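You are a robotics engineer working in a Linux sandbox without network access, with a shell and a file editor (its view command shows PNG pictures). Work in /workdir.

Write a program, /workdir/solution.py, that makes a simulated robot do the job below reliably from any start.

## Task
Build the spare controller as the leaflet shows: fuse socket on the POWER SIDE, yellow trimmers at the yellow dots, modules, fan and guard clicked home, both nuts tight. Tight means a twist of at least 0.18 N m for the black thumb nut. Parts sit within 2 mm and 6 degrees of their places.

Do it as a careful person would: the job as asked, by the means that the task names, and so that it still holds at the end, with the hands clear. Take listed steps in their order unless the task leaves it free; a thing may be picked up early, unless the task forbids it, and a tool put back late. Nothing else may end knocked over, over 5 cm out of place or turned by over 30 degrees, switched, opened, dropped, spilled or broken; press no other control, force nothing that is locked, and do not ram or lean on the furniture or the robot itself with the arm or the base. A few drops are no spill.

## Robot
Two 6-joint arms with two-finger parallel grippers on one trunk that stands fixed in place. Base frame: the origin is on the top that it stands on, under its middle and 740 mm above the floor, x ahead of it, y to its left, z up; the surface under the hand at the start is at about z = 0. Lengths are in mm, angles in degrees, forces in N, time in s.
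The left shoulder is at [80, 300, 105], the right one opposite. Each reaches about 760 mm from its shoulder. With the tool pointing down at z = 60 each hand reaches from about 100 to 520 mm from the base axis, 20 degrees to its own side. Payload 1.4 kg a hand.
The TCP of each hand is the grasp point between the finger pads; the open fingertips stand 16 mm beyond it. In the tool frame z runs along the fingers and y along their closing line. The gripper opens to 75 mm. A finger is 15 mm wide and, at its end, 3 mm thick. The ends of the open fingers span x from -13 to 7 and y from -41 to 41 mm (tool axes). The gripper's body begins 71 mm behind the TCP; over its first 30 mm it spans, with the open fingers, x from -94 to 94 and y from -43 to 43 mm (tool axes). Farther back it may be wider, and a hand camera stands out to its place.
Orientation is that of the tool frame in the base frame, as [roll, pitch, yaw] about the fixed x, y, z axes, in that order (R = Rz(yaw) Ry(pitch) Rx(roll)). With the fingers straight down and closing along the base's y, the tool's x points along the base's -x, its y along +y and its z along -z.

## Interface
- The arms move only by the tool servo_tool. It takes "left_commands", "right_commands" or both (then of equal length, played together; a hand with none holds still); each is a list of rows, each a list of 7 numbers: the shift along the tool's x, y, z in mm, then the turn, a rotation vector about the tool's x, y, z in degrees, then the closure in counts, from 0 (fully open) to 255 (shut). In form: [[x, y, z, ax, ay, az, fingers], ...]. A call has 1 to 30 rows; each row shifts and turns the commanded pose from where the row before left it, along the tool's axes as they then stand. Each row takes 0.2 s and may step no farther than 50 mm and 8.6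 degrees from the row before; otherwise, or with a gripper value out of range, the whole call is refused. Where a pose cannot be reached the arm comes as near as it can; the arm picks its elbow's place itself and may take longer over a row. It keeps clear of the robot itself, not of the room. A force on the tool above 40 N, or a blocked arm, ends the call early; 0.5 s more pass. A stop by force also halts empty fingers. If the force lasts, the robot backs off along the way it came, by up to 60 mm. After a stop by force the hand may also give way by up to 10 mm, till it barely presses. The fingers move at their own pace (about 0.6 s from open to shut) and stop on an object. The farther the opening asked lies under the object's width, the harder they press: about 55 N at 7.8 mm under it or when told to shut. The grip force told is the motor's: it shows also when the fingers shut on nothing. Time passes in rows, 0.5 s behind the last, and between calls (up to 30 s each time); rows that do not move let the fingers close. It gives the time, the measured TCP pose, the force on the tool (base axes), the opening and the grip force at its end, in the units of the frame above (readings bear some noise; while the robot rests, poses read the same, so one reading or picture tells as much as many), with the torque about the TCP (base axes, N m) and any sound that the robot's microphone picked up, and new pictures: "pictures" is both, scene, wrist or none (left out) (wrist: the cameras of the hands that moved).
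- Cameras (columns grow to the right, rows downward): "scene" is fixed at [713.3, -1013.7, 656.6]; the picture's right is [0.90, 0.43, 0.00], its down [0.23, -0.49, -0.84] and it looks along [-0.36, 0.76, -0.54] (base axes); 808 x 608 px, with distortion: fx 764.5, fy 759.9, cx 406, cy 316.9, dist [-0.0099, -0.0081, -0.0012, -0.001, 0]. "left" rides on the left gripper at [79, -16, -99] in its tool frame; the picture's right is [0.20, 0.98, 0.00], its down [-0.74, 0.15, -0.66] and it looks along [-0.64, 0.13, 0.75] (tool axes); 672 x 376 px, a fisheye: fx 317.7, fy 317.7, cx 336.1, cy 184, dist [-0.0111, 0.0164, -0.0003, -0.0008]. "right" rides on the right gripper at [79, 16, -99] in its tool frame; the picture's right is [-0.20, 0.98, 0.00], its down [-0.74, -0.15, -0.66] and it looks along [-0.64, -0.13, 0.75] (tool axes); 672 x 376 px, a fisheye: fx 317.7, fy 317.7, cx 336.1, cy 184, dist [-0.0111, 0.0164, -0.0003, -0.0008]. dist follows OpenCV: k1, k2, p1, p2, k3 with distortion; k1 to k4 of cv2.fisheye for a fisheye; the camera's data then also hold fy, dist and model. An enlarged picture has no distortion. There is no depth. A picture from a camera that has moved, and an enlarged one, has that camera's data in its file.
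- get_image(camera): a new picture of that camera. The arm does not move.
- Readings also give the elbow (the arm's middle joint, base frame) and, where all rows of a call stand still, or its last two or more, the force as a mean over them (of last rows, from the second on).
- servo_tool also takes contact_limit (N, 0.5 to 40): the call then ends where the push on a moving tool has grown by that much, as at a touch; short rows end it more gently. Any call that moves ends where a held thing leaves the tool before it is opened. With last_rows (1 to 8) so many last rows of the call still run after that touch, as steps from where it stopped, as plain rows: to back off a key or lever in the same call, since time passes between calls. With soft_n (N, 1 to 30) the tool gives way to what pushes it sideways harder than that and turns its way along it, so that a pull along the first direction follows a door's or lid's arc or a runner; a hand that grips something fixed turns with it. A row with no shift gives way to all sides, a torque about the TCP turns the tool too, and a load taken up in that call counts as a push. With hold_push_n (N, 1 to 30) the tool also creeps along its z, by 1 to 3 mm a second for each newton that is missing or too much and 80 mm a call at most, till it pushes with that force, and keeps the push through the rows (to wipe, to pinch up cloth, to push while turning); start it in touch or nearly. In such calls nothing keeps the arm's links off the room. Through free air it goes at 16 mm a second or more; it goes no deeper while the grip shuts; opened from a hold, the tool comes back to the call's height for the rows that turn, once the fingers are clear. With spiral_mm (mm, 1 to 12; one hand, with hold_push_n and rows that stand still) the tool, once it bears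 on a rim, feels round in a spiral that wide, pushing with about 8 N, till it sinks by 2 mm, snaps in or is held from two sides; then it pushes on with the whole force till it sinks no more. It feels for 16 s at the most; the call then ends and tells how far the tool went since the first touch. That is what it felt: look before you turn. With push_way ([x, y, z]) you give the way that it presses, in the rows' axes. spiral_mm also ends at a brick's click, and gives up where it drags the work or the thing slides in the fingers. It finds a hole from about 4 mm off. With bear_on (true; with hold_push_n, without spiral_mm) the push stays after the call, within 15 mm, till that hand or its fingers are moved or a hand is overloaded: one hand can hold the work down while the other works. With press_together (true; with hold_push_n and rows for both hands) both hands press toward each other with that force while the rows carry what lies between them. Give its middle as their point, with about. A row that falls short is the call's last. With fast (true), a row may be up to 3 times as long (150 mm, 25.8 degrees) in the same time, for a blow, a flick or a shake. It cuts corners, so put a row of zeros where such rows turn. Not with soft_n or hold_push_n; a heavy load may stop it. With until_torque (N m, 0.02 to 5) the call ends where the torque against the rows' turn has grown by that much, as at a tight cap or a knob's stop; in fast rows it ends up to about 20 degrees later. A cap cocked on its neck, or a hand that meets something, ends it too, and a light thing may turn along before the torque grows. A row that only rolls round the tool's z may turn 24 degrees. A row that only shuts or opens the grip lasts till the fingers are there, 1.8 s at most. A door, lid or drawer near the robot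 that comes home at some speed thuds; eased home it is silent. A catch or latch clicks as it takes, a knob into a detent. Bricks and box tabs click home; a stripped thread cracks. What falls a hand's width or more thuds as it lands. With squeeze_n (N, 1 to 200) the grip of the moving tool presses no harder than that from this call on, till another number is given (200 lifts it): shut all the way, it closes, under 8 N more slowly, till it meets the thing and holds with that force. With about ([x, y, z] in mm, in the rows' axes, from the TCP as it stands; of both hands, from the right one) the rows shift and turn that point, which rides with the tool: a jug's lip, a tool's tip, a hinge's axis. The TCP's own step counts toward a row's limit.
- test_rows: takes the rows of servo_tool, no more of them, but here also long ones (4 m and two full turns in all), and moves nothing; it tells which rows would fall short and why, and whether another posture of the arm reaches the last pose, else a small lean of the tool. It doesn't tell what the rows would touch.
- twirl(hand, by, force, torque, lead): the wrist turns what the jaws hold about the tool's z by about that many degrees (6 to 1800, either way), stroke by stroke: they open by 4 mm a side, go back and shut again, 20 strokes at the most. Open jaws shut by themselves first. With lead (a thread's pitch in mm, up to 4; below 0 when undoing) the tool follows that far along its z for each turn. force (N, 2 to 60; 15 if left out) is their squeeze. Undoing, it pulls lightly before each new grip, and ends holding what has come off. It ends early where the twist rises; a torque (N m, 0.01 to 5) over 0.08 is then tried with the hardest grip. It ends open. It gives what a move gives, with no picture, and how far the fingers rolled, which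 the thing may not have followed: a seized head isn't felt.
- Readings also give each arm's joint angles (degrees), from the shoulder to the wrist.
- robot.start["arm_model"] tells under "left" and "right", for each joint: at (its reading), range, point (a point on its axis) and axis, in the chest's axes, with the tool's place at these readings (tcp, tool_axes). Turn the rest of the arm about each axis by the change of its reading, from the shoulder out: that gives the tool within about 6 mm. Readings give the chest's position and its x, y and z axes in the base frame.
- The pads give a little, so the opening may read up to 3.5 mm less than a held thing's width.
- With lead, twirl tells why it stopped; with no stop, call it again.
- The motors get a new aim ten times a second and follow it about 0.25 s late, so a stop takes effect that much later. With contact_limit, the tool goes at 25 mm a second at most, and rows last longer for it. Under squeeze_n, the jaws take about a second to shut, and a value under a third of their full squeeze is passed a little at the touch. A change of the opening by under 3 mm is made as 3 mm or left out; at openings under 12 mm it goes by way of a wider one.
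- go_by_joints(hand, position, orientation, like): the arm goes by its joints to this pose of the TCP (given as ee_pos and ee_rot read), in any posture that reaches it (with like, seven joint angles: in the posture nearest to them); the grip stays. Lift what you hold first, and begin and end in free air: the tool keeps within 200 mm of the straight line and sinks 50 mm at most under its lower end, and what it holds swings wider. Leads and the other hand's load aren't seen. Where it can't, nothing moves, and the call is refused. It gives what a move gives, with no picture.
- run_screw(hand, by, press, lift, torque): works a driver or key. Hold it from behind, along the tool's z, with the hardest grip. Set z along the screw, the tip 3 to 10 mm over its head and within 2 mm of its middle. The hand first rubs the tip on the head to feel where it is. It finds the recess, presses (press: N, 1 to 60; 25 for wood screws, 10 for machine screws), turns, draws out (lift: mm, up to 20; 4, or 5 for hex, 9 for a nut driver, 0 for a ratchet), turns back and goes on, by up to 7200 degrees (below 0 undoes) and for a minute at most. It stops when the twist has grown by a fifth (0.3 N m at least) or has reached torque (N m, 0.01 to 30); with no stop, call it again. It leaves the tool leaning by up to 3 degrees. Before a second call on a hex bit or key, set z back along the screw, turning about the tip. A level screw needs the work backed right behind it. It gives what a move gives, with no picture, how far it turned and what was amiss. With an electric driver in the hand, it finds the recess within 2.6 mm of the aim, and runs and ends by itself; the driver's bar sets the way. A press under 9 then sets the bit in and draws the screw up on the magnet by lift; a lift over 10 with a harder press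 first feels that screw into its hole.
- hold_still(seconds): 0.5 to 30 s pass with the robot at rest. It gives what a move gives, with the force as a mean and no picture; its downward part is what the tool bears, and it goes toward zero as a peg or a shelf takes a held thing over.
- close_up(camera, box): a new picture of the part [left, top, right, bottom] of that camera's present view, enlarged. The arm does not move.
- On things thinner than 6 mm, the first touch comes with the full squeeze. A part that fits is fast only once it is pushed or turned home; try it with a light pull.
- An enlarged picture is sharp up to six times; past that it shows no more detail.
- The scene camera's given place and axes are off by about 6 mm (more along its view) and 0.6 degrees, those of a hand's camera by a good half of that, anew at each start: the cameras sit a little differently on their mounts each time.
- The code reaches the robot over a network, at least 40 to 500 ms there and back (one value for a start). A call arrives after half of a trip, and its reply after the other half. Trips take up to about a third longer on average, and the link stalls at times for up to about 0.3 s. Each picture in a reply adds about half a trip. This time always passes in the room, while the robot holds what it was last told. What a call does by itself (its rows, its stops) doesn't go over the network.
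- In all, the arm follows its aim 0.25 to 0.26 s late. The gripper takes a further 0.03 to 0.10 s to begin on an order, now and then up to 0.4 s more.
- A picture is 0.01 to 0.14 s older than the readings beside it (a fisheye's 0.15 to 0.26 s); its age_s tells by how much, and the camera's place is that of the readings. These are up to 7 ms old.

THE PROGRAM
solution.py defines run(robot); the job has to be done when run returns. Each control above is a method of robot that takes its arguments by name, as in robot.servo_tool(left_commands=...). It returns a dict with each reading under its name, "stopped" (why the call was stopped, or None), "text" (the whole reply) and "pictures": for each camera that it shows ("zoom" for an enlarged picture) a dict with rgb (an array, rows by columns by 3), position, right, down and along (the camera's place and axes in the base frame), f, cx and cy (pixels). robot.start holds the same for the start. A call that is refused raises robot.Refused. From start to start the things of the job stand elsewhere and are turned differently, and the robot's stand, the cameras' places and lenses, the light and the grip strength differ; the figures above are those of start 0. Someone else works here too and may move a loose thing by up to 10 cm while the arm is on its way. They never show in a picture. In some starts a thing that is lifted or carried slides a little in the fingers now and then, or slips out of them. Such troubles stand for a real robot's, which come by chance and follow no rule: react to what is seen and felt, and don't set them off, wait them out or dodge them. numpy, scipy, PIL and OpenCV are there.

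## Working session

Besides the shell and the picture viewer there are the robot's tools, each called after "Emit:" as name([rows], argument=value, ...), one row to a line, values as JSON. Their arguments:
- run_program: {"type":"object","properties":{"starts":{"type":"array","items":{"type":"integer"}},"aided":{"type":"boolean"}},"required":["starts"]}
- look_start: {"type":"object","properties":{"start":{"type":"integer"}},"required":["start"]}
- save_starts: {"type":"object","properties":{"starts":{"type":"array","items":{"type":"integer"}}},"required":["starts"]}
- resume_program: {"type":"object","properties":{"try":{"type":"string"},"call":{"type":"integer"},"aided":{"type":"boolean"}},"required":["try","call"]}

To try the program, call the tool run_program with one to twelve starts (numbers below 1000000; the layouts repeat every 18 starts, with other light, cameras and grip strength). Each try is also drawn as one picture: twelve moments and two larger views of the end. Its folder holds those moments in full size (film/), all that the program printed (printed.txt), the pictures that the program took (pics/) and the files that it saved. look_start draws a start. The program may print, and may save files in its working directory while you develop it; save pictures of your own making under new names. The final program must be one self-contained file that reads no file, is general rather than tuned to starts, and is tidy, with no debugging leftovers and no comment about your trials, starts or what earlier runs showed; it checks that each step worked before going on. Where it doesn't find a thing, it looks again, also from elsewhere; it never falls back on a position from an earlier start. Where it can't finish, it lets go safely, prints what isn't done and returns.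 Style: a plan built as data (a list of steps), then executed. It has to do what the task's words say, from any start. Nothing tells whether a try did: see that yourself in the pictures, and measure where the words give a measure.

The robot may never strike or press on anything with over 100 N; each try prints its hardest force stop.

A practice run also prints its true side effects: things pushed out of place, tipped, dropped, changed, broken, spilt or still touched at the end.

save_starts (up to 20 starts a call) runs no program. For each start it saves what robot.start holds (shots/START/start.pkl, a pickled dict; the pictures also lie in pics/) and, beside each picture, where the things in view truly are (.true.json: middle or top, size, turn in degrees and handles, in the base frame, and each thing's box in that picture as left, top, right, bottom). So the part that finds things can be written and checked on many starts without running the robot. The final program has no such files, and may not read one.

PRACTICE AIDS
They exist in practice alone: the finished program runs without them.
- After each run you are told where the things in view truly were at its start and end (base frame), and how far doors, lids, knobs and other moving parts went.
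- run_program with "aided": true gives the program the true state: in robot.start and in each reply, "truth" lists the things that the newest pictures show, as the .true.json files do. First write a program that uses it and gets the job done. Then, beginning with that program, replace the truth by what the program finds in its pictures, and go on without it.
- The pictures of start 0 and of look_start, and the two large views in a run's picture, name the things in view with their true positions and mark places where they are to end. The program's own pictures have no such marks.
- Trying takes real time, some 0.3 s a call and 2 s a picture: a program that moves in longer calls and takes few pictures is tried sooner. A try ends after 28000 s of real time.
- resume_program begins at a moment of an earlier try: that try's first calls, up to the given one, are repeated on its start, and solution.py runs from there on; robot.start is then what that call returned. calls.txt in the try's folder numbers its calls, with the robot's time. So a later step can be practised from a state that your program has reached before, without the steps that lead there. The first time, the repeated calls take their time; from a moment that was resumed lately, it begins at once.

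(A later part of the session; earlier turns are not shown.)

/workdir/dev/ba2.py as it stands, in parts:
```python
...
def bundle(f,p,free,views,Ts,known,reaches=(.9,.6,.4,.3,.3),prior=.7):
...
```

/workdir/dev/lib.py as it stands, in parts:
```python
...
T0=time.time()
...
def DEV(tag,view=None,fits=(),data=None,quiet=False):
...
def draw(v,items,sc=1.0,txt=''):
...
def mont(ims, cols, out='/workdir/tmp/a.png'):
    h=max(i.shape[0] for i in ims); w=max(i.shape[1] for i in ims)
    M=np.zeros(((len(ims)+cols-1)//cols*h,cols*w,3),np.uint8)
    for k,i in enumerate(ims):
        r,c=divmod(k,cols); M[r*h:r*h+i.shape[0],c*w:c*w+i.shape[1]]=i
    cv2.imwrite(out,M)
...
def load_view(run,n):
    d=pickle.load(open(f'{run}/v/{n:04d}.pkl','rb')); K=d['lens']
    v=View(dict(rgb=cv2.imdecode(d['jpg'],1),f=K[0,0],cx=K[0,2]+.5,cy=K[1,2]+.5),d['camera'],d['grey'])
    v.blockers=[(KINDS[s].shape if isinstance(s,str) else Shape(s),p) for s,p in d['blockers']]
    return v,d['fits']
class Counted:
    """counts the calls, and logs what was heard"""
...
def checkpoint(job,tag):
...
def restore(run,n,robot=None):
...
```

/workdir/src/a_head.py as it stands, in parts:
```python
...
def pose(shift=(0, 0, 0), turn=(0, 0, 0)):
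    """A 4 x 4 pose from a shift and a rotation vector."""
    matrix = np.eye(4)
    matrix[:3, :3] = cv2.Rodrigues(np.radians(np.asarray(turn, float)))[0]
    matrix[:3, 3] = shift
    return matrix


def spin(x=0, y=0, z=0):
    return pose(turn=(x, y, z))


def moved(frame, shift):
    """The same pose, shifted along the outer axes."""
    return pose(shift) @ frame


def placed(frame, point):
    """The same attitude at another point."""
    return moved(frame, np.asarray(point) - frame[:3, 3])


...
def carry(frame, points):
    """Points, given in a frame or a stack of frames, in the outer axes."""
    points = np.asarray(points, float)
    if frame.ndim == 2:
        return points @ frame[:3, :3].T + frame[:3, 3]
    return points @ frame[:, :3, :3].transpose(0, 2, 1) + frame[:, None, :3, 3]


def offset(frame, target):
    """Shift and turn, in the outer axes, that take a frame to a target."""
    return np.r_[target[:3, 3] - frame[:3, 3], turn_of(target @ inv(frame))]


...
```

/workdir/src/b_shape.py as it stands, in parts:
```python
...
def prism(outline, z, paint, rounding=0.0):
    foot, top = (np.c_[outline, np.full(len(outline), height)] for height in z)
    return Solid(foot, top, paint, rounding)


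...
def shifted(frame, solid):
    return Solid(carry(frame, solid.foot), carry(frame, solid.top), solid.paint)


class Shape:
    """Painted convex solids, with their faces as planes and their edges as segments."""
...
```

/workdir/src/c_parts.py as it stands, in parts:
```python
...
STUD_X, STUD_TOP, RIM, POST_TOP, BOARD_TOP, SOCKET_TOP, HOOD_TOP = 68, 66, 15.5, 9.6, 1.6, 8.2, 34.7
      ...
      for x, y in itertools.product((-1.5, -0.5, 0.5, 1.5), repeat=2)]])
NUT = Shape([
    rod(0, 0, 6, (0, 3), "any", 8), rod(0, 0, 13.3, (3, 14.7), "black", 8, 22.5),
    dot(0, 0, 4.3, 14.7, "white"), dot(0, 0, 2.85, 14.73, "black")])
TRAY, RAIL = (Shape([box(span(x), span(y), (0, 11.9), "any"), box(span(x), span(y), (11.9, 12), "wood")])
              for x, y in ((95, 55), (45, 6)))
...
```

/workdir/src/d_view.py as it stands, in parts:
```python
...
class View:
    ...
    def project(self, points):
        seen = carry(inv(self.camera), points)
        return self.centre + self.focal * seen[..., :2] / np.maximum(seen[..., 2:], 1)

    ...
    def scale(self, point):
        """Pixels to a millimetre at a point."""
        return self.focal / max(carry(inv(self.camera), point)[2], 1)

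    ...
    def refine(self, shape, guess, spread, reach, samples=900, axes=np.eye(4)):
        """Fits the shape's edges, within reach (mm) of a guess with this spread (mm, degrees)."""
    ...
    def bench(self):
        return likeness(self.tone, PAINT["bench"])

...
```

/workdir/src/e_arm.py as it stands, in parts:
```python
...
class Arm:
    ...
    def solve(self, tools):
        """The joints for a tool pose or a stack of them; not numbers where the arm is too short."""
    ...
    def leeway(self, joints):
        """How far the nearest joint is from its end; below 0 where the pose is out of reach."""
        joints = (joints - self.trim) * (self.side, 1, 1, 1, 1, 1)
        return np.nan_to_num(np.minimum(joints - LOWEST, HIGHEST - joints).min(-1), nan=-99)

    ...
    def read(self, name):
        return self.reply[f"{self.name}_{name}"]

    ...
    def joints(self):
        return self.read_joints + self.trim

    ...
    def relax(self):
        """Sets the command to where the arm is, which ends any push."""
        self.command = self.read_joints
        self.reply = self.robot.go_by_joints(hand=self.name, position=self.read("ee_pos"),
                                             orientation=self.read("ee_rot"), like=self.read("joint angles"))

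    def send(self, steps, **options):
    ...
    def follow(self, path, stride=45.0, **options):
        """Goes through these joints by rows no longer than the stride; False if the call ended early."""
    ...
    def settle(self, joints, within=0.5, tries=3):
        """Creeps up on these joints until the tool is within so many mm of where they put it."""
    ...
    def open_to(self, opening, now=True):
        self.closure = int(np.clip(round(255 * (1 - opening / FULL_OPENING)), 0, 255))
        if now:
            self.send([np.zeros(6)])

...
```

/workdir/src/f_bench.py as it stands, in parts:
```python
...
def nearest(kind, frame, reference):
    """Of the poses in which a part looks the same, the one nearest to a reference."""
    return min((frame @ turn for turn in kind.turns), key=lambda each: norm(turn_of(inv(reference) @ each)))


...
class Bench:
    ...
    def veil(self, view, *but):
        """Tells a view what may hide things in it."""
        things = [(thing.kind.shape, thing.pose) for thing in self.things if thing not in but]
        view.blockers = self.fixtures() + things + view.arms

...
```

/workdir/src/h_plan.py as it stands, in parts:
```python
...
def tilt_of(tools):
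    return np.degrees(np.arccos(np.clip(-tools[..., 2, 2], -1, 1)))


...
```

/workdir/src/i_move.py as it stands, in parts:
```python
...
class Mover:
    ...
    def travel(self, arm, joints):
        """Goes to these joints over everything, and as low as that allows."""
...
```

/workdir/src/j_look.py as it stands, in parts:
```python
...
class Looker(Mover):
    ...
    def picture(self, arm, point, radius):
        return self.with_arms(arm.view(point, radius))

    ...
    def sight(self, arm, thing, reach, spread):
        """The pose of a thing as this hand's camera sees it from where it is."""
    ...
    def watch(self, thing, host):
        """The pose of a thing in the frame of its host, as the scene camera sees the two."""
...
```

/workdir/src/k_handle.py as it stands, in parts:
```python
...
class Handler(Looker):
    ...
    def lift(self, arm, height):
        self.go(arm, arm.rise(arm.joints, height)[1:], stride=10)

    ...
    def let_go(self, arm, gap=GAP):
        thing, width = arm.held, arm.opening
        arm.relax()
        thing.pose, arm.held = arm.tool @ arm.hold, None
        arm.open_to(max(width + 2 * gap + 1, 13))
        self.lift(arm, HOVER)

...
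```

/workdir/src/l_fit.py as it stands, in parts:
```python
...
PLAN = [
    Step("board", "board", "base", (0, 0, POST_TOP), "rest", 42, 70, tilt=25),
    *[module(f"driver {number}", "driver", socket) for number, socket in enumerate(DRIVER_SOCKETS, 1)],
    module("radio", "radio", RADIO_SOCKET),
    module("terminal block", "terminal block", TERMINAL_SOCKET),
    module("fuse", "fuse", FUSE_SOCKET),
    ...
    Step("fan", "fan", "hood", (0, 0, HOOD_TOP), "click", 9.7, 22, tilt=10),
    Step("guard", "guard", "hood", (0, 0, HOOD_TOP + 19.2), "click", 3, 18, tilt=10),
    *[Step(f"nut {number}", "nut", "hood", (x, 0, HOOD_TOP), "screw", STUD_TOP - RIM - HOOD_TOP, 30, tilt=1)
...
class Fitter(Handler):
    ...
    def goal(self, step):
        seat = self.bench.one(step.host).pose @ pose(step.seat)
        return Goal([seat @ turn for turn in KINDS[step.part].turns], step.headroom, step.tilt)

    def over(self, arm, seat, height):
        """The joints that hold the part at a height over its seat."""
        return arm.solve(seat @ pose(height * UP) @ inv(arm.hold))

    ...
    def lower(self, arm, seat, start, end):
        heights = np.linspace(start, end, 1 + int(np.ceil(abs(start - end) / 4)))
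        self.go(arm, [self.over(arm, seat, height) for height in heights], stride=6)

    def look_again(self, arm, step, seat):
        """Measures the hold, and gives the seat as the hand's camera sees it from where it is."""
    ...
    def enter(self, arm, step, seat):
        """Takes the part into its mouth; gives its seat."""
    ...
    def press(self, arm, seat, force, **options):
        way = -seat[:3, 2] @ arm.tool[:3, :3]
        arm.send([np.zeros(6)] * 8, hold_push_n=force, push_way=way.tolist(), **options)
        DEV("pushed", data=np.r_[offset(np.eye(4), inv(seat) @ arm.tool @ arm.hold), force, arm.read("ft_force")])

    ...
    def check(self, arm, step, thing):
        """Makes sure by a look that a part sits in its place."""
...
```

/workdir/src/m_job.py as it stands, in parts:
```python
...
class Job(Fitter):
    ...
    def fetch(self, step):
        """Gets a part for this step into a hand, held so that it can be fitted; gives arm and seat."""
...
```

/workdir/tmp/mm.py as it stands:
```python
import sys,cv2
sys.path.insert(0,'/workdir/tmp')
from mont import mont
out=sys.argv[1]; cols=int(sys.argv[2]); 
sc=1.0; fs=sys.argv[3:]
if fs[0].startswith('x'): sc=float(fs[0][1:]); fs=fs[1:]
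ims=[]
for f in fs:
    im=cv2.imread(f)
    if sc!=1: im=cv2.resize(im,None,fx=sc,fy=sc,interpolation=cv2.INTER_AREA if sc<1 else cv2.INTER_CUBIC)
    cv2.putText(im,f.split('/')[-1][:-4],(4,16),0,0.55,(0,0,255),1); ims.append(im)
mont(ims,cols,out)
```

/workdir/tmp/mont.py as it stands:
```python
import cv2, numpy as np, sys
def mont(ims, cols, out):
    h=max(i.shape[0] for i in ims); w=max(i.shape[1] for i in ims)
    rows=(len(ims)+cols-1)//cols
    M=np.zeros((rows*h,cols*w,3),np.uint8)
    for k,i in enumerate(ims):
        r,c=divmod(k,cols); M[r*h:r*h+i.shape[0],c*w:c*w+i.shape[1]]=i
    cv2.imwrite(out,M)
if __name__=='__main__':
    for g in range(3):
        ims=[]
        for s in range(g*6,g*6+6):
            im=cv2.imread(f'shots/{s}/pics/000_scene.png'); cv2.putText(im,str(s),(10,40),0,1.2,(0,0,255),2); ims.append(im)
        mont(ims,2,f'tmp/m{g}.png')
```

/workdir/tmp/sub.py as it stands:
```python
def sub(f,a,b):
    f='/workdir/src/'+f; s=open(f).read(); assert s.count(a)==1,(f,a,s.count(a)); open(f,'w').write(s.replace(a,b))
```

View /workdir/tmp/a.png

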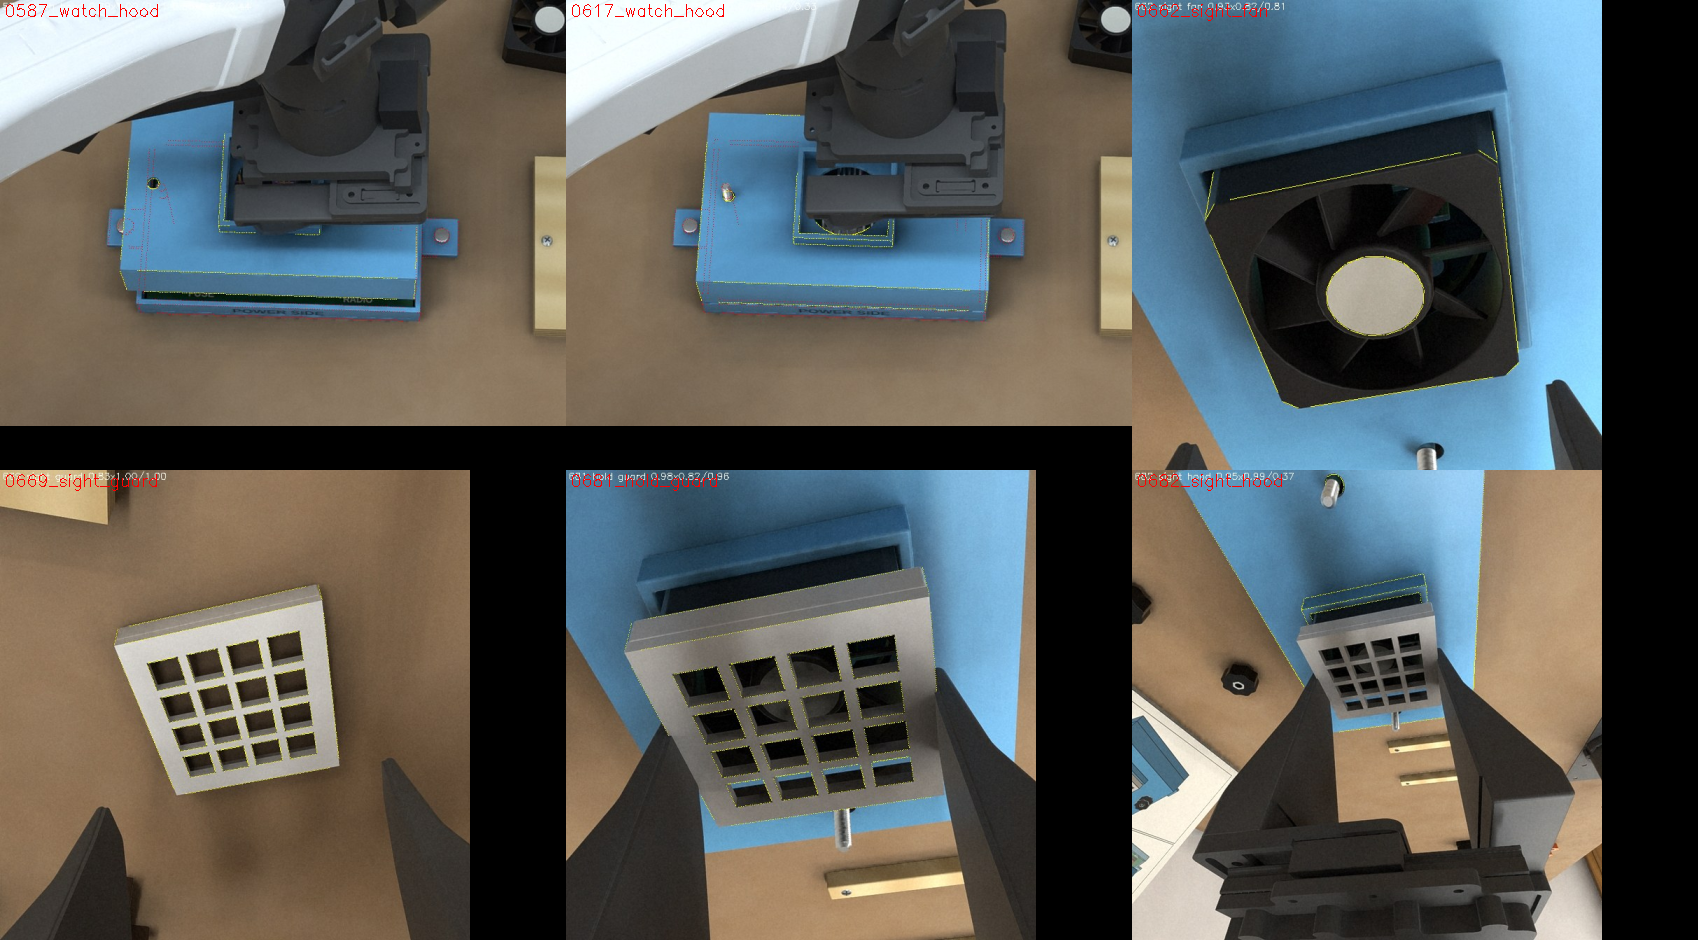

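```bash
cd /workdir; python3 - <<'E'
import sys; sys.path.insert(0,'tmp')
from sub import sub
sub('l_fit.py','''(0, 0, HOOD_TOP + 19.2), "click", 3, 18, tilt=10)''','''(0, 0, HOOD_TOP + 14.5), "click", 6, 22, tilt=10)''')
E
cat > solution.py <<'E'
import sys; sys.path.insert(0,'/workdir/dev')
from lib import *
def run(robot):
    job=restore('027_start11',675,Counted(robot))
    step=PLAN[11]; arm=job.arms[1]; thing=arm.held; arm.snapped=False
    seat=min(job.goal(step).poses,key=lambda p:tilt_of(p@inv(arm.hold))-arm.leeway(job.over(arm,p,10)))
    seat=job.enter(arm,step,seat)
    job.press(arm,seat,12)
    att=seat@inv(arm.hold)
    job.let_go(arm)
    seen=job.sight(arm,thing,4,(2,1.5)); host=job.sight(arm,job.bench.one('hood'),6,(2,.7)); DEV('rel',data=offset(np.eye(4),inv(host)@nearest(thing.kind,seen,host)))
    tool=placed(att,carry(seen,(0,0,9.5)))@pose(-FINGER_TIP)
    arm.open_to(0)
    job.go(arm,[arm.solve(moved(tool,6*UP))],stride=10); arm.settle(arm.solve(moved(tool,4*UP)),.7)
    job.go(arm,[arm.solve(moved(tool,-5*UP))],stride=4)
    def log(tag): DEV(tag,data=np.r_[offset(tool@pose(FINGER_TIP),arm.tool@pose(FINGER_TIP)),arm.read('ft_force')])
    log('touch')
    for f in (18,24,30,30):
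        if arm.snapped: break
        arm.send([np.zeros(6)]*8,hold_push_n=f,push_way=(-UP@arm.tool[:3,:3]).tolist()); log(f'push {f}')
    for k in range(6):
        if arm.snapped: break
        ok=arm.send([np.r_[-4*UP@arm.tool[:3,:3],0,0,0]]); log('more')
        if not ok: break
    arm.relax(); arm.open_to(64,now=False); job.lift(arm,HOVER)
    job.check(arm,step,thing)
    checkpoint(job,'guard done')
    step=PLAN[12]
    arm,seat=job.fetch(step); checkpoint(job,'nut held')
    job.travel(arm,job.over(arm,seat,step.headroom))
    seat=job.look_again(arm,step,seat)
E
```

```text
(no output)
```

Emit:
resume_program(try="027_start11", call=675)

```text
start 11: the program ran to its end; ended at 1144 s after 48 calls; force stops 0; side effects: wc nut1 is still touched; picture: runs/028_start11/film.png
truly, at the start (base frame, mm): circuit board middle [138.0, 111.0, 10.0], turned 88.0 degrees; blue hood middle [385.0, 349.0, 23.0], turned -83.0 degrees; motor driver middle [463.0, -218.0, 8.0], turned -82.0 degrees; motor driver middle [234.0, -72.0, 8.0], turned 163.0 degrees; motor driver middle [149.0, -6.0, 8.0], turned -174.0 degrees; motor driver middle [460.0, -285.0, 8.0], turned 175.0 degrees; motor driver middle [103.0, -56.0, 8.0], turned -154.0 degrees; red fuse middle [361.0, -64.0, 4.0], turned 137.0 degrees; terminal block middle [475.0, -39.0, 7.0], turned -132.0 degrees; radio module middle [155.0, -110.0, 8.0], turned 161.0 degrees; black fan middle [436.0, -109.0, 10.0], turned 170.0 degrees; white fan guard middle [382.0, -337.0, 5.0], turned 111.0 degrees; black thumb nut middle [418.0, 102.0, 8.0], turned -90.0 degrees; black thumb nut middle [451.0, 23.0, 8.0], turned 155.0 degrees; t-shaped letter middle [345.0, -455.0, 9.0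], turned 175.0 degrees; l-shaped letter middle [260.0, -455.0, 9.0], turned 80.0 degrees
truly, at the end (base frame, mm): circuit board middle [294.0, 50.0, 20.0], turned -90.0 degrees; blue hood middle [294.0, 49.0, 39.0], turned -90.0 degrees; black fan middle [294.0, 49.0, 61.0], turned -90.0 degrees; white fan guard middle [294.0, 49.0, 69.0], turned -90.0 degrees; black thumb nut middle [418.0, 102.0, 8.0], turned -90.0 degrees; black thumb nut middle [294.0, -18.0, 91.0], turned -67.0 degrees; leaflet middle [614.0, 50.0, 133.0], turned -90.0 degrees
```

```bash
cd /workdir; grep -v -E ' lag |spot ' runs/028_start11/log.txt | cut -c1-250; ls runs/028_start11/v | grep jpg | tail -32 | tr '\n' ' '
```

```text
678 hold guard 0.96x0.88/0.96 [-0.3  0.3 -0.5 -0.2 -0.1 -0.  54.8]
679 sight hood 0.94x0.99/0.33 [-0.52 -0.39 -0.25  0.53  0.25  0.09]
679 line up  [-0.2 -2.  22.1  0.6  0.   0. ]
681 hold guard 0.98x0.84/0.96 [-0.1  0.1 -0.1  0.1  0.1  0.  54.8]
682 sight hood 0.94x0.99/0.37 [-0.55 -0.89 -0.39  0.49  0.11  0.02]
682 line up  [ 0.97 -0.3   9.29  0.28  0.05  0.01]
684 before  [ 0.09  0.21  9.03 -0.03 -0.15 -0.06]
685 enter  [-0.29  0.48  0.05  0.08  0.03  0.11  0.4   0.3   3.4 ]
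686 pushed  [-0.42 -0.43 -0.93 -0.8   0.55  0.2  12.   -0.1   1.1   9.9 ]
690 sight guard 0.97x0.99/1.00 [ 0.03 -0.59 -0.28 -1.09  1.02 -0.22]
691 sight hood 0.96x0.99/0.33 [-0.36 -0.91 -0.88  0.26  0.24  0.09]
691 rel  [-1.1  0.4 50.   0.2  0.1 -0.1]
697 touch  [-0.36  0.62  1.14  0.41 -0.24  0.16  1.3   2.6   4.6 ]
698 push 18  [-0.2   1.35 -0.78  2.37 -1.68  0.02 -0.8   0.3  13.6 ]
699    >  servo_tool heard: snap
699 push 24  [-0.4   1.02 -3.11  3.33 -2.79 -0.15 -2.4  -2.5  20.  ]
702 sight guard 0.95x0.99/1.00 [-1.28  0.86 -0.98 -1.04  1.04 -0.32]
703 sight hood 0.96x0.99/0.34 [-1.87 -0.13 -0.55  0.47  0.31  0.17]
703 CHECK guard  [ 0.26  0.27 -0.23  0.21 -0.2  -0.31]
703 CHECKPOINT guard done  [wall 127 cpu 4] 
710 survey  [442.8  15.5   7.4]
710 route nut left  [  1.2   4.   24.8   0.1 445.2  19.2   7.4]
713 sight nut 0.72x0.79/1.00 [-0.57  0.59  1.25  0.51  0.33 -0.06]
715 at grip  [ 0.1  -0.57  3.55 -0.11 -0.04  0.04  0.71  0.01]
717 shut  [23.9 24.8  0.4 -0.8  2.1 -0.1 -0.3 -0.1]
719 hold nut 0.62x0.76/0.93 [-0.6 -0.7 -0.4 -0.1 -0.1  0.1 23.9]
719 CHECKPOINT nut held  [wall 147 cpu 7] 
722 hold nut 0.70x0.83/0.86 [ 0.   0.7 -0.2 -0.2  0.2  0.3 23.9]
723 sight hood 0.81x0.98/0.53 [-0.97 -1.23  0.82 -0.17 -0.36 -0.06]
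723 line up  [-0.2 -0.7 32.8  0.5 -0.1 -0.4]
0678_hold_guard.jpg 0679_sight_hood.jpg 0681_hold_guard.jpg 0682_sight_hood.jpg 0690_sight_guard.jpg 0691_sight_hood.jpg 0702_sight_guard.jpg 0703_sight_hood.jpg 0710_survey.jpg 0713_sight_nut.jpg 0719_hold_nut.jpg 0722_hold_nut.jpg 0723_sight_hood.jpg 
```

```bash
cd /workdir; python3 tmp/mm.py tmp/a.png 2 x0.9 runs/028_start11/v/{0713_sight_nut,0722_hold_nut,0723_sight_hood,0702_sight_guard}.jpg; grep -n -i -A12 "def nut" dev/models.py | head -30
```

```text
41:def nut(p):
42-    return Shape([rod(0,0,p['r'],(0,p['h']),'black',8),rod(0,0,p['hex'],(p['h']-.05,p['h']+.02),'metal',6),dot(0,0,p['hole'],p['h']+.02,'black')])
43-P['nut']=dict(r=13.5,h=15,hex=4.6,hole=2.5)
44-F=dict(base=base,board=board,hood=hood,driver=driver,fuse=fuse,term=term,radio=radio,fan=fan,guard=guard,nut=nut)
45-RESTS={k:[np.eye(4)] for k in F}
46-RESTS['driver']=[spin(y=94),spin(y=-94)]
47-for k in('fuse','term','radio'): RESTS[k]=[spin(x=90)]
48-def guesses(shape,rests,P,n=24,z=0):
49-    out=[]
50-    for r in rests:
51-        for a in np.arange(n)*360/n:
52-            T=spin(z=a)@r; m=carry(T,shape.middle); out.append(moved(T,(P[0]-m[0],P[1]-m[1],z-carry(T,shape.corners)[:,2].min())))
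53-    return out
```

View /workdir/tmp/a.png

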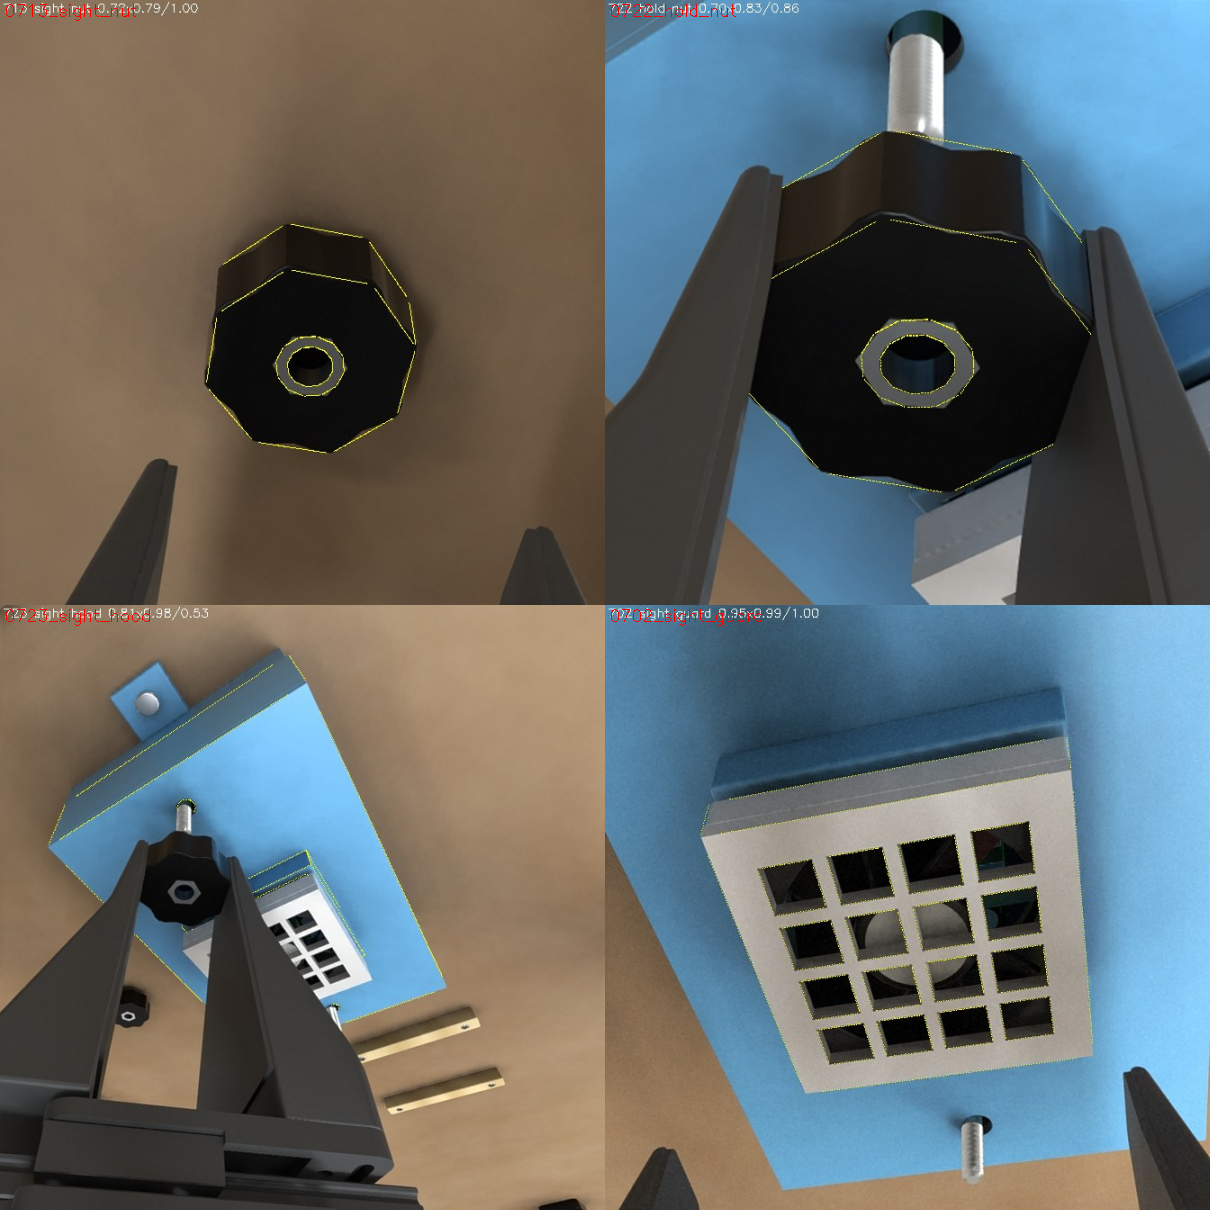

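```bash
cd /workdir; cat > solution.py <<'E'
import sys; sys.path.insert(0,'/workdir/dev')
from lib import *
def run(robot):
    job=restore('028_start11',719,Counted(robot))
    step=PLAN[12]; arm=job.arms[0]; thing=arm.held
    DEV('hold',data=offset(np.eye(4),arm.hold@spin(x=180)))
    seat=min(job.goal(step).poses,key=lambda p:abs(job.over(arm,p,10)[5]+40))
    job.travel(arm,job.over(arm,seat,step.headroom))
    seat=job.look_again(arm,step,seat)
    job.lower(arm,seat,step.headroom,step.mouth+4)
    seat=job.look_again(arm,step,seat)
    arm.settle(job.over(arm,seat,step.mouth+2.5),.6)
    def log(tag): DEV(tag,data=np.r_[offset(np.eye(4),inv(seat)@arm.tool@arm.hold),arm.read('ft_force'),arm.joints[5],arm.opening])
    log('above')
    for h in (-3,-8,-13):
        job.lower(arm,seat,step.mouth+h+3,step.mouth+h); log(f'at {h}')
    job.look_again(arm,step,seat)
    checkpoint(job,'nut on stud')
    arm.relax(); log('relaxed')
    for k in range(3):
        arm.reply=job.robot.twirl(hand=arm.name,by=360,lead=1.0,torque=.26,force=15); log('twirled')
        thing.pose=arm.tool@arm.hold; held=arm.held; arm.held=None
        seen=job.sight(arm,thing,6,(3,2)); host=job.sight(arm,job.bench.one('hood'),6,(2,.7)); DEV('rel',data=offset(np.eye(4),inv(host)@seen)); arm.held=held
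E
```

```text
(no output)
```

Emit:
resume_program(try="028_start11", call=719)

```text
start 11: the program crashed; ended at 1213 s after 16 calls; force stops 0; side effects: none; picture: runs/029_start11/film.png
truly, at the start (base frame, mm): circuit board middle [138.0, 111.0, 10.0], turned 88.0 degrees; blue hood middle [385.0, 349.0, 23.0], turned -83.0 degrees; motor driver middle [463.0, -218.0, 8.0], turned -82.0 degrees; motor driver middle [234.0, -72.0, 8.0], turned 163.0 degrees; motor driver middle [149.0, -6.0, 8.0], turned -174.0 degrees; motor driver middle [460.0, -285.0, 8.0], turned 175.0 degrees; motor driver middle [103.0, -56.0, 8.0], turned -154.0 degrees; red fuse middle [361.0, -64.0, 4.0], turned 137.0 degrees; terminal block middle [475.0, -39.0, 7.0], turned -132.0 degrees; radio module middle [155.0, -110.0, 8.0], turned 161.0 degrees; black fan middle [436.0, -109.0, 10.0], turned 170.0 degrees; white fan guard middle [382.0, -337.0, 5.0], turned 111.0 degrees; black thumb nut middle [418.0, 102.0, 8.0], turned -90.0 degrees; black thumb nut middle [451.0, 23.0, 8.0], turned 155.0 degrees; t-shaped letter middle [345.0, -455.0, 9.0], turned 175.0 degrees; l-shaped letter middle [260.0, -455.0, 9.0], turned 80.0 degrees
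truly, at the end (base frame, mm): blue hood middle [294.0, 51.0, 39.0], turned -90.0 degrees; black fan middle [294.0, 51.0, 61.0], turned -90.0 degrees; white fan guard middle [294.0, 51.0, 69.0], turned -90.0 degrees; black thumb nut middle [418.0, 102.0, 8.0], turned -90.0 degrees; black thumb nut middle [295.0, -18.0, 63.0], turned 54.0 degrees; leaflet middle [614.0, 50.0, 133.0], turned -90.0 degrees; l-shaped letter middle [260.0, -455.0, 9.0], turned 80.0 degrees; t-shaped letter middle [345.0, -455.0, 9.0], turned 175.0 degrees
Traceback (most recent call last):
  File "solution.py", line 23, in run
    seen=job.sight(arm,thing,6,(3,2)); host=job.sight(arm,job.bench.one('hood'),6,(2,.7)); DEV('rel',data=offset(np.eye(4),inv(host)@seen)); arm.held=held
  File "solution_src", line 1592, in sight
lib.Trouble: the nut is not where it was
```

```bash
cd /workdir; grep -v -E ' lag |spot ' runs/029_start11/log.txt | cut -c1-400; ls runs/029_start11/v | grep jpg | tail -32 | tr '\n' ' '
```

```text
719 hold  [-0.8 -0.7 17.5 -0.2 -0.1 90.1]
722 hold nut 0.68x0.82/0.88 [ 0.3  0.6  0.  -0.1  0.3  0.3 23.9]
723 sight hood 0.78x0.95/0.60 [-1.45 -1.77  0.74 -0.11 -0.24 -0.03]
723 line up  [ 3.5 -2.3 31.4  0.4  0.  -0.6]
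725 hold nut 0.65x0.81/0.91 [-0.1 -0.1 -0.1 -0.2  0.2  0.1 23.9]
726 sight hood 0.82x0.96/0.59 [-1.62 -2.07  0.72 -0.1  -0.27 -0.09]
726 line up  [-0.3 -0.6 20.2  0.2 -0.1 -0.2]
727 above  [  0.3   0.1  18.1   0.3  -0.1   0.1   1.6  -1.2   0.6 -50.3  23.9]
728 at -3  [  0.3  -0.2  12.4  -0.2   0.   -0.    1.9  -2.1   0.8 -50.3  23.9]
729 at -8  [  0.8  -1.3   8.3  -0.4  -0.1   0.1   0.1   0.3  -0.5 -50.4  23.9]
730 at -13  [  0.5  -0.4   5.7  -0.4   0.1   0.1   0.7   0.4   1.6 -50.4  23.9]
731 hold nut 0.72x0.81/0.86 [ 0.1  0.2  0.3  0.2  0.8  0.1 23.9]
732 sight hood 0.85x0.97/0.62 [-2.4  -1.98  0.48 -0.07 -0.19 -0.07]
732 line up  [ 0.64 -0.97  5.64  0.39  0.37 -0.02]
732 CHECKPOINT nut on stud  [wall 66 cpu 3] 
733 relaxed  [  1.1  -0.7   5.6   0.5   0.2  -0.    0.3  -0.4   1.2 -50.3  23.9]
734    >  twirl fingers rolled: 198.0 | strokes: 4
734 twirled  [   1.3   -2.     8.3   -1.1   -1.9 -157.2   -1.3    1.    -0.4   96.    75. ]
735 sight nut 0.58x0.68/1.00 [ 0.08  2.37 -2.58  0.71  1.16  0.24]
0722_hold_nut.jpg 0723_sight_hood.jpg 0725_hold_nut.jpg 0726_sight_hood.jpg 0731_hold_nut.jpg 0732_sight_hood.jpg 0735_sight_nut.jpg 
```

```bash
cd /workdir; grep -A24 -E '^--- 734' runs/029_start11/replies.txt | cut -c1-300;  python3 tmp/mm.py tmp/a.png 2 x0.8 runs/029_start11/v/{0731_hold_nut,0735_sight_nut}.jpg; cat runs/029_start11/calls.txt | tail -5 | cut -c1-200
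```

```text
--- 734 twirl {'hand': 'left', 'by': 360, 'lead': 1.0, 'torque': 0.26, 'force': 15}
time_s: 1213.2
left_ee_pos: [294.3, -25.7, 79.3]
left_ee_rot: [177.6, -1.5, 23.1]
left_ft_force: [-1.3, 1.0, -0.4]
left_mean force: [-0.57, 0.72, 0.12]
left_moment: [0.02, 0.04, 0.04]
left_gripper_width: 75.0
left_finger_force: 0.2
left_joint angles: [61.0, 25.2, 0.0, 84.3, 67.9, 91.2, -95.9]
left_elbow: [123.9, 184.0, 344.0]
right_ee_pos: [-154.8, -528.4, 356.5]
right_ee_rot: [175.7, 42.7, 41.7]
right_ft_force: [1.0, 0.4, -2.3]
right_mean force: [0.43, 0.31, -1.24]
right_moment: [0.0, 0.02, -0.01]
right_gripper_width: 64.0
right_finger_force: 0.2
right_joint angles: [-134.6, 0.1, 0.0, 53.6, 83.5, 88.2, 2.7]
right_elbow: [46.0, -315.1, 369.1]
chest position: [-0.1, 0.0, 105.1]
chest axes: [[1.0, 0.0, 0.0], [0.0, 1.0, 0.0], [0.0, 0.0, 1.0]]
fingers rolled: 198.0
strokes: 4
--- 735 close_up {'camera': 'left', 'box': [282, 109, 384, 211]}
731 1148.9 s close_up
732 1149.4 s close_up
733 1150.6 s go_by_joints
734 1213.2 s twirl
735 1213.3 s close_up
```

View /workdir/tmp/a.png

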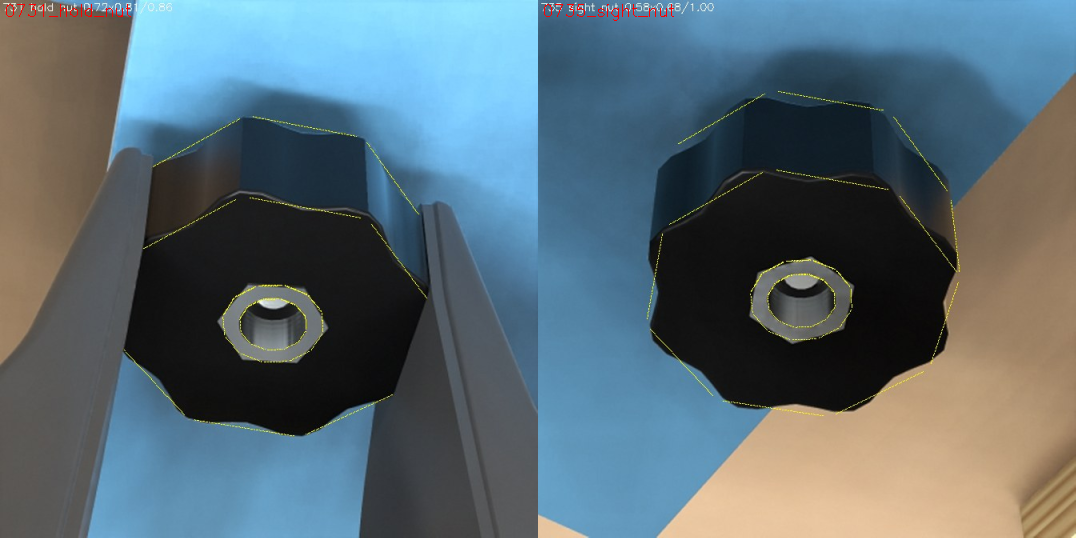

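```bash
cd /workdir; cat > tmp/n1.py <<'E'
import sys; sys.path.insert(0,'/workdir/dev')
from ba2 import *
def f(p):
    a,b,r=p['tip'],p['w'],p['val']; c,d=r*np.cos(np.pi/8),r*np.sin(np.pi/8)
    half=np.array([(c,-d),(a,-b),(a,b),(c,d)]); bar=np.r_[half,-half]
    return Shape([rod(0,0,6,(0,4),"any",8)]+[shifted(spin(z=22.5+45*k),prism(bar,(p['z0'],p['z1']),"black")) for k in range(4)]+[dot(0,0,p['hex'],p['z1'],"metal"),dot(0,0,p['hole'],p['z1']+.03,"any")])
p=dict(tip=13.2,w=.9,val=11.7,z0=3.5,z1=14.8,hex=4.4,hole=2.85)
V,T,K=[],[],[]
for run,n in(('028',713),('028',719),('028',722),('029',725),('029',731),('029',735)):
    v,fs=load_view(f'runs/{run}_start11',n); V.append(v); S=f(p); v.blockers=[b for b in v.blockers if b[0] is not NUT]
    g=max((v.refine(S,fs[0][1]@spin(z=a),(2,2,2,1,1,10),1.5) for a in(-15,0,15)),key=lambda g:g.edges); T.append(g.pose); K.append(0); print(g.edges,g.paints)
q,Ts=bundle(f,p,[k for k in p if k not in('tip','z1')],V,T,K)
S=f(q); ims=[]
for i in range(6):
    v=V[i]; c=v.project(carry(Ts[i],S.middle)); sc=6/v.scale(Ts[i][:3,3])*2; im=draw(v,[(S,Ts[i],(0,255,255))],sc); c=(c*sc).astype(int)
    ims.append(im[max(c[1]-210,0):c[1]+210,max(c[0]-210,0):c[0]+210])
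mont(ims,3)
for v,a,b in zip(V,T,Ts): g=v.refine(S,b,(3,2),1); print(offset(a,b),round(g.edges,2),round(g.paints,2),offset(b@pose(S.middle),g.pose@pose(S.middle)))
E
python3 tmp/n1.py
```

```text
0.8584805168589935 0.8347412353682593
0.7968902165669061 0.8358915087085257
0.8112958291622057 0.8823042582143366
0.8029233425236127 0.8134243792637733
0.764493644169352 0.8181666022523806
0.8447532495681762 0.7572263302710004
w=1.00(+0.10±0.05) val=11.71(+0.01±0.03) z0=3.85(+0.35±0.08) hex=4.28(-0.12±0.02) hole=2.82(-0.03±0.02)
[0.8  0.74 0.73 0.71 0.7  0.78]
[-0.05  0.49  0.58  0.45 -0.09  0.23] 0.87 0.84 [-0.01  0.02  0.02  0.21  0.02  0.07]
[-0.01  0.58  0.5   0.3  -0.36 -0.13] 0.8 0.84 [-0.02  0.02  0.01  0.25  0.05  0.04]
[-0.31 -0.41  0.52 -0.06  0.12  0.01] 0.81 0.88 [-0.01 -0.04  0.04 -0.29  0.   -0.02]
[-0.55 -0.12  0.57 -0.1   0.06 -0.08] 0.81 0.82 [-0.02  0.03  0.03  0.02  0.34 -0.23]
[-0.51 -0.08  0.54  0.08 -0.05 -0.09] 0.77 0.82 [-0.02 -0.01  0.01 -0.06  0.27  0.02]
[-0.05 -0.07 -0.11 -0.07 -0.04  0.09] 0.88 0.76 [-0.07 -0.03 -0.1   0.05  0.08 -0.04]
```

View /workdir/tmp/a.png

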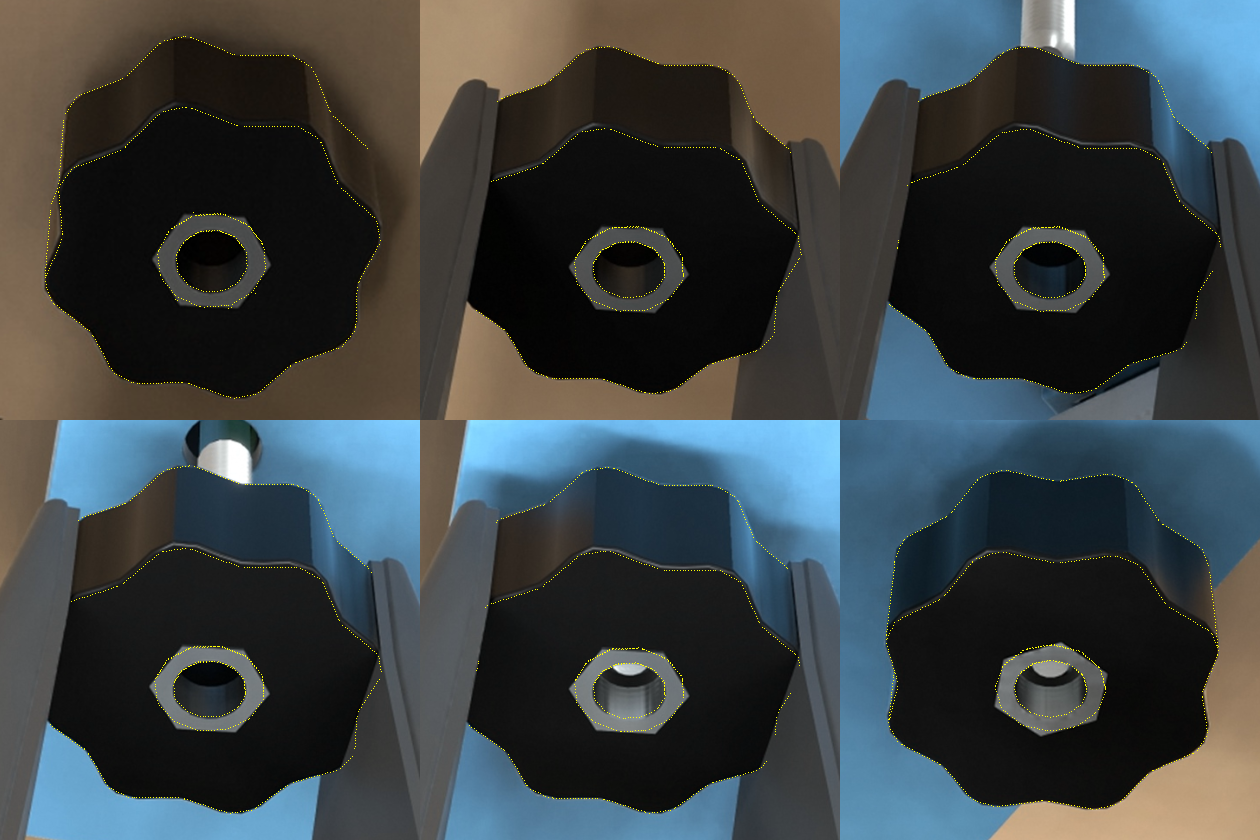

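```bash
cd /workdir; python3 - <<'E'
import sys; sys.path.insert(0,'tmp')
from sub import sub
sub('c_parts.py','''NUT = Shape([
    rod(0, 0, 6, (0, 3), "any", 8), rod(0, 0, 13.3, (3, 14.7), "black", 8, 22.5),
    dot(0, 0, 4.3, 14.7, "white"), dot(0, 0, 2.85, 14.73, "black")])
''','''LOBE = np.array([(10.82, -4.48), (13.2, -1), (13.2, 1), (10.82, 4.48)])
NUT = Shape([
    *[shifted(spin(z=turn), prism(np.r_[LOBE, -LOBE], (3.9, 14.8), "black")) for turn in np.arange(22.5, 180, 45)],
    rod(0, 0, 6, (0, 3.9), "any", 8), dot(0, 0, 4.3, 14.8, "metal"), dot(0, 0, 2.8, 14.83, "any")])
''')
E
cat > solution.py <<'E'
import sys; sys.path.insert(0,'/workdir/dev')
from lib import *
def run(robot):
    job=restore('029_start11',732,Counted(robot))
    step=PLAN[12]; arm=job.arms[0]; thing=arm.held; hood=job.bench.one('hood')
    thing.pose=arm.tool@arm.hold; arm.held=None
    def look(tag):
        host=job.sight(arm,hood,6,(2,.7))
        view=job.picture(arm,thing.middle,22); job.bench.veil(view,thing)
        g=[host@pose((-68,0,HOOD_TOP+h),(0,0,a)) for h in(0,2.5,5) for a in range(0,45,9)]
        f=max((view.refine(NUT,x,(1,1,2,1,1,6),1.5,400) for x in g),key=lambda f:f.score); thing.pose=f.pose
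        DEV(tag,view,[(NUT,f)],np.r_[offset(pose((-68,0,HOOD_TOP)),inv(host)@f.pose),(inv(arm.tool)@f.pose)[:3,3],arm.joints[5],arm.reply['time_s'],time.time()-T0])
    look('begin')
    arm.relax()
    for kw in (dict(by=720,lead=1.0),dict(by=720,lead=1.0,force=30),dict(by=720,lead=1.0,torque=.26),dict(by=720,lead=1.0,torque=.26)):
        arm.reply=job.robot.twirl(hand=arm.name,**kw); look('twirled')
        if 'tight' in arm.reply['text'] or arm.reply['stopped']: break
E
```

```text
(no output)
```

Emit:
resume_program(try="029_start11", call=732)

```text
start 11: the program ran to its end; ended at 1430 s after 15 calls; force stops 0; side effects: wc lid is still touched; picture: runs/030_start11/film.png
truly, at the start (base frame, mm): circuit board middle [138.0, 111.0, 10.0], turned 88.0 degrees; blue hood middle [385.0, 349.0, 23.0], turned -83.0 degrees; motor driver middle [463.0, -218.0, 8.0], turned -82.0 degrees; motor driver middle [234.0, -72.0, 8.0], turned 163.0 degrees; motor driver middle [149.0, -6.0, 8.0], turned -174.0 degrees; motor driver middle [460.0, -285.0, 8.0], turned 175.0 degrees; motor driver middle [103.0, -56.0, 8.0], turned -154.0 degrees; red fuse middle [361.0, -64.0, 4.0], turned 137.0 degrees; terminal block middle [475.0, -39.0, 7.0], turned -132.0 degrees; radio module middle [155.0, -110.0, 8.0], turned 161.0 degrees; black fan middle [436.0, -109.0, 10.0], turned 170.0 degrees; white fan guard middle [382.0, -337.0, 5.0], turned 111.0 degrees; black thumb nut middle [418.0, 102.0, 8.0], turned -90.0 degrees; black thumb nut middle [451.0, 23.0, 8.0], turned 155.0 degrees; t-shaped letter middle [345.0, -455.0, 9.0], turned 175.0 degrees; l-shaped letter middle [260.0, -455.0, 9.0], turned 80.0 degrees
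truly, at the end (base frame, mm): blue hood middle [295.0, 51.0, 39.0], turned -90.0 degrees; black fan middle [295.0, 51.0, 61.0], turned -90.0 degrees; white fan guard middle [295.0, 51.0, 69.0], turned -90.0 degrees; black thumb nut middle [418.0, 102.0, 8.0], turned -90.0 degrees; black thumb nut middle [295.0, -18.0, 61.0], turned -41.0 degrees; leaflet middle [614.0, 50.0, 133.0], turned -90.0 degrees; l-shaped letter middle [260.0, -455.0, 9.0], turned 80.0 degrees; t-shaped letter middle [345.0, -455.0, 9.0], turned 175.0 degrees
```

```bash
cd /workdir; grep -v -E ' lag |spot |sight' runs/030_start11/log.txt | cut -c1-400
```

```text
734 begin 0.73x0.82/0.84 [   0.6   -0.4    6.2    0.6    0.3    0.6   -0.1   -0.1   17.2  -50.4 1148.8   18.5]
736    >  twirl fingers rolled: 331.0 | strokes: 4
738 twirled 0.81x0.78/1.00 [  -0.4   -1.1    5.6   -0.7   -0.2   31.9   -3.2   -4.8   16.2  109.5 1217.1   65.8]
739    >  twirl fingers rolled: 119.0 | strokes: 3
741 twirled 0.83x0.77/1.00 [  -0.5   -1.     5.4   -0.9   -0.2    4.     1.2   -2.2   22.1   99.6 1280.9  107.4]
742    >  twirl fingers rolled: 144.0 | strokes: 3
744 twirled 0.82x0.77/1.00 [  -0.2   -0.1    4.8   -0.6   -0.5   -6.7    0.8   -3.3   17.5   95.3 1348.7  152.5]
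745    >  twirl fingers rolled: 415.0 | strokes: 4
747 twirled 0.79x0.76/1.00 [  -0.2   -0.1    3.8   -0.8   -0.1   26.6    3.2   -1.2   14.2   91.6 1429.7  213.3]
```

```bash
cd /workdir; cat > solution.py <<'E'
import sys; sys.path.insert(0,'/workdir/dev')
from lib import *
def run(robot):
    job=restore('029_start11',732,Counted(robot))
    step=PLAN[12]; arm=job.arms[0]; thing=arm.held; hood=job.bench.one('hood')
    thing.pose=arm.tool@arm.hold; arm.held=None
    def look(tag):
        host=job.sight(arm,hood,6,(2,.7))
        view=job.picture(arm,thing.middle,22); job.bench.veil(view,thing)
        g=[host@pose((-68,0,HOOD_TOP+h),(0,0,a)) for h in(0,2.5,5) for a in range(0,45,9)]
        f=max((view.refine(NUT,x,(1,1,2,1,1,6),1.5,400) for x in g),key=lambda f:f.score); thing.pose=f.pose
        rel=offset(pose((-68,0,HOOD_TOP)),inv(host)@f.pose)
        DEV(tag,view,[(NUT,f)],np.r_[rel,(inv(arm.tool)@f.pose)[:3,3],arm.joints[5],arm.reply['time_s'],time.time()-T0])
        return host@pose((-68,0,HOOD_TOP),(0,0,rel[5])),rel[2]
    seat,h=look('begin')
    G=pose((0,0,5))@spin(x=180)@pose(-FINGER_TIP)
    J=lambda yaw,z:arm.solve(seat@pose((0,0,z),(0,0,-yaw))@G)
    y0=min(range(0,360,45),key=lambda y:abs(J(y,h)[5]+90))
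    DEV('range',data=np.array([[J(y,h)[5],arm.leeway(J(y,h))] for y in range(y0,y0+181,45)]).ravel())
    arm.relax()
    def log(tag): DEV(tag,data=np.r_[arm.read('moment')[2]*100,arm.read('ft_force'),arm.joints[5],arm.opening,(inv(seat)@arm.tool@inv(G))[:3,3]])
    now=min(range(-360,720,45),key=lambda y:abs(J(y,h)[5]-arm.joints[5])+abs(y-y0)/100)
    for k in range(16):
        arm.open_to(38)
        job.go(arm,[J(y,h) for y in np.linspace(now,y0,max(2,int(abs(now-y0)/7.5)+1))]); log('back')
        if k%2==0 or h<1.5: h=look('look')[1]
        arm.open_to(0); log('shut')
        if h>1.0:
            ok=arm.follow([J(y0+a,h-a/400-4*np.sin(np.radians(a))**.5) for a in np.arange(7.5,180.1,7.5)],until_torque=.25); log('stroke')
            now=y0+180 if ok else y0+arm.joints[5]-J(y0,h)[5]
            h-=(now-y0)/400
        else:
            if 'cp' not in dir(): cp=checkpoint(job,'nut nearly')
            for a in np.arange(7.5,180.1,7.5):
                ok=arm.follow([J(y0+a,h-a/400)]); log(f'step {a}'); now=y0+a
                if abs(arm.read('moment')[2])>1.2 or not ok or 'crack' in arm.reply['text']: return
E
```

```text
(no output)
```

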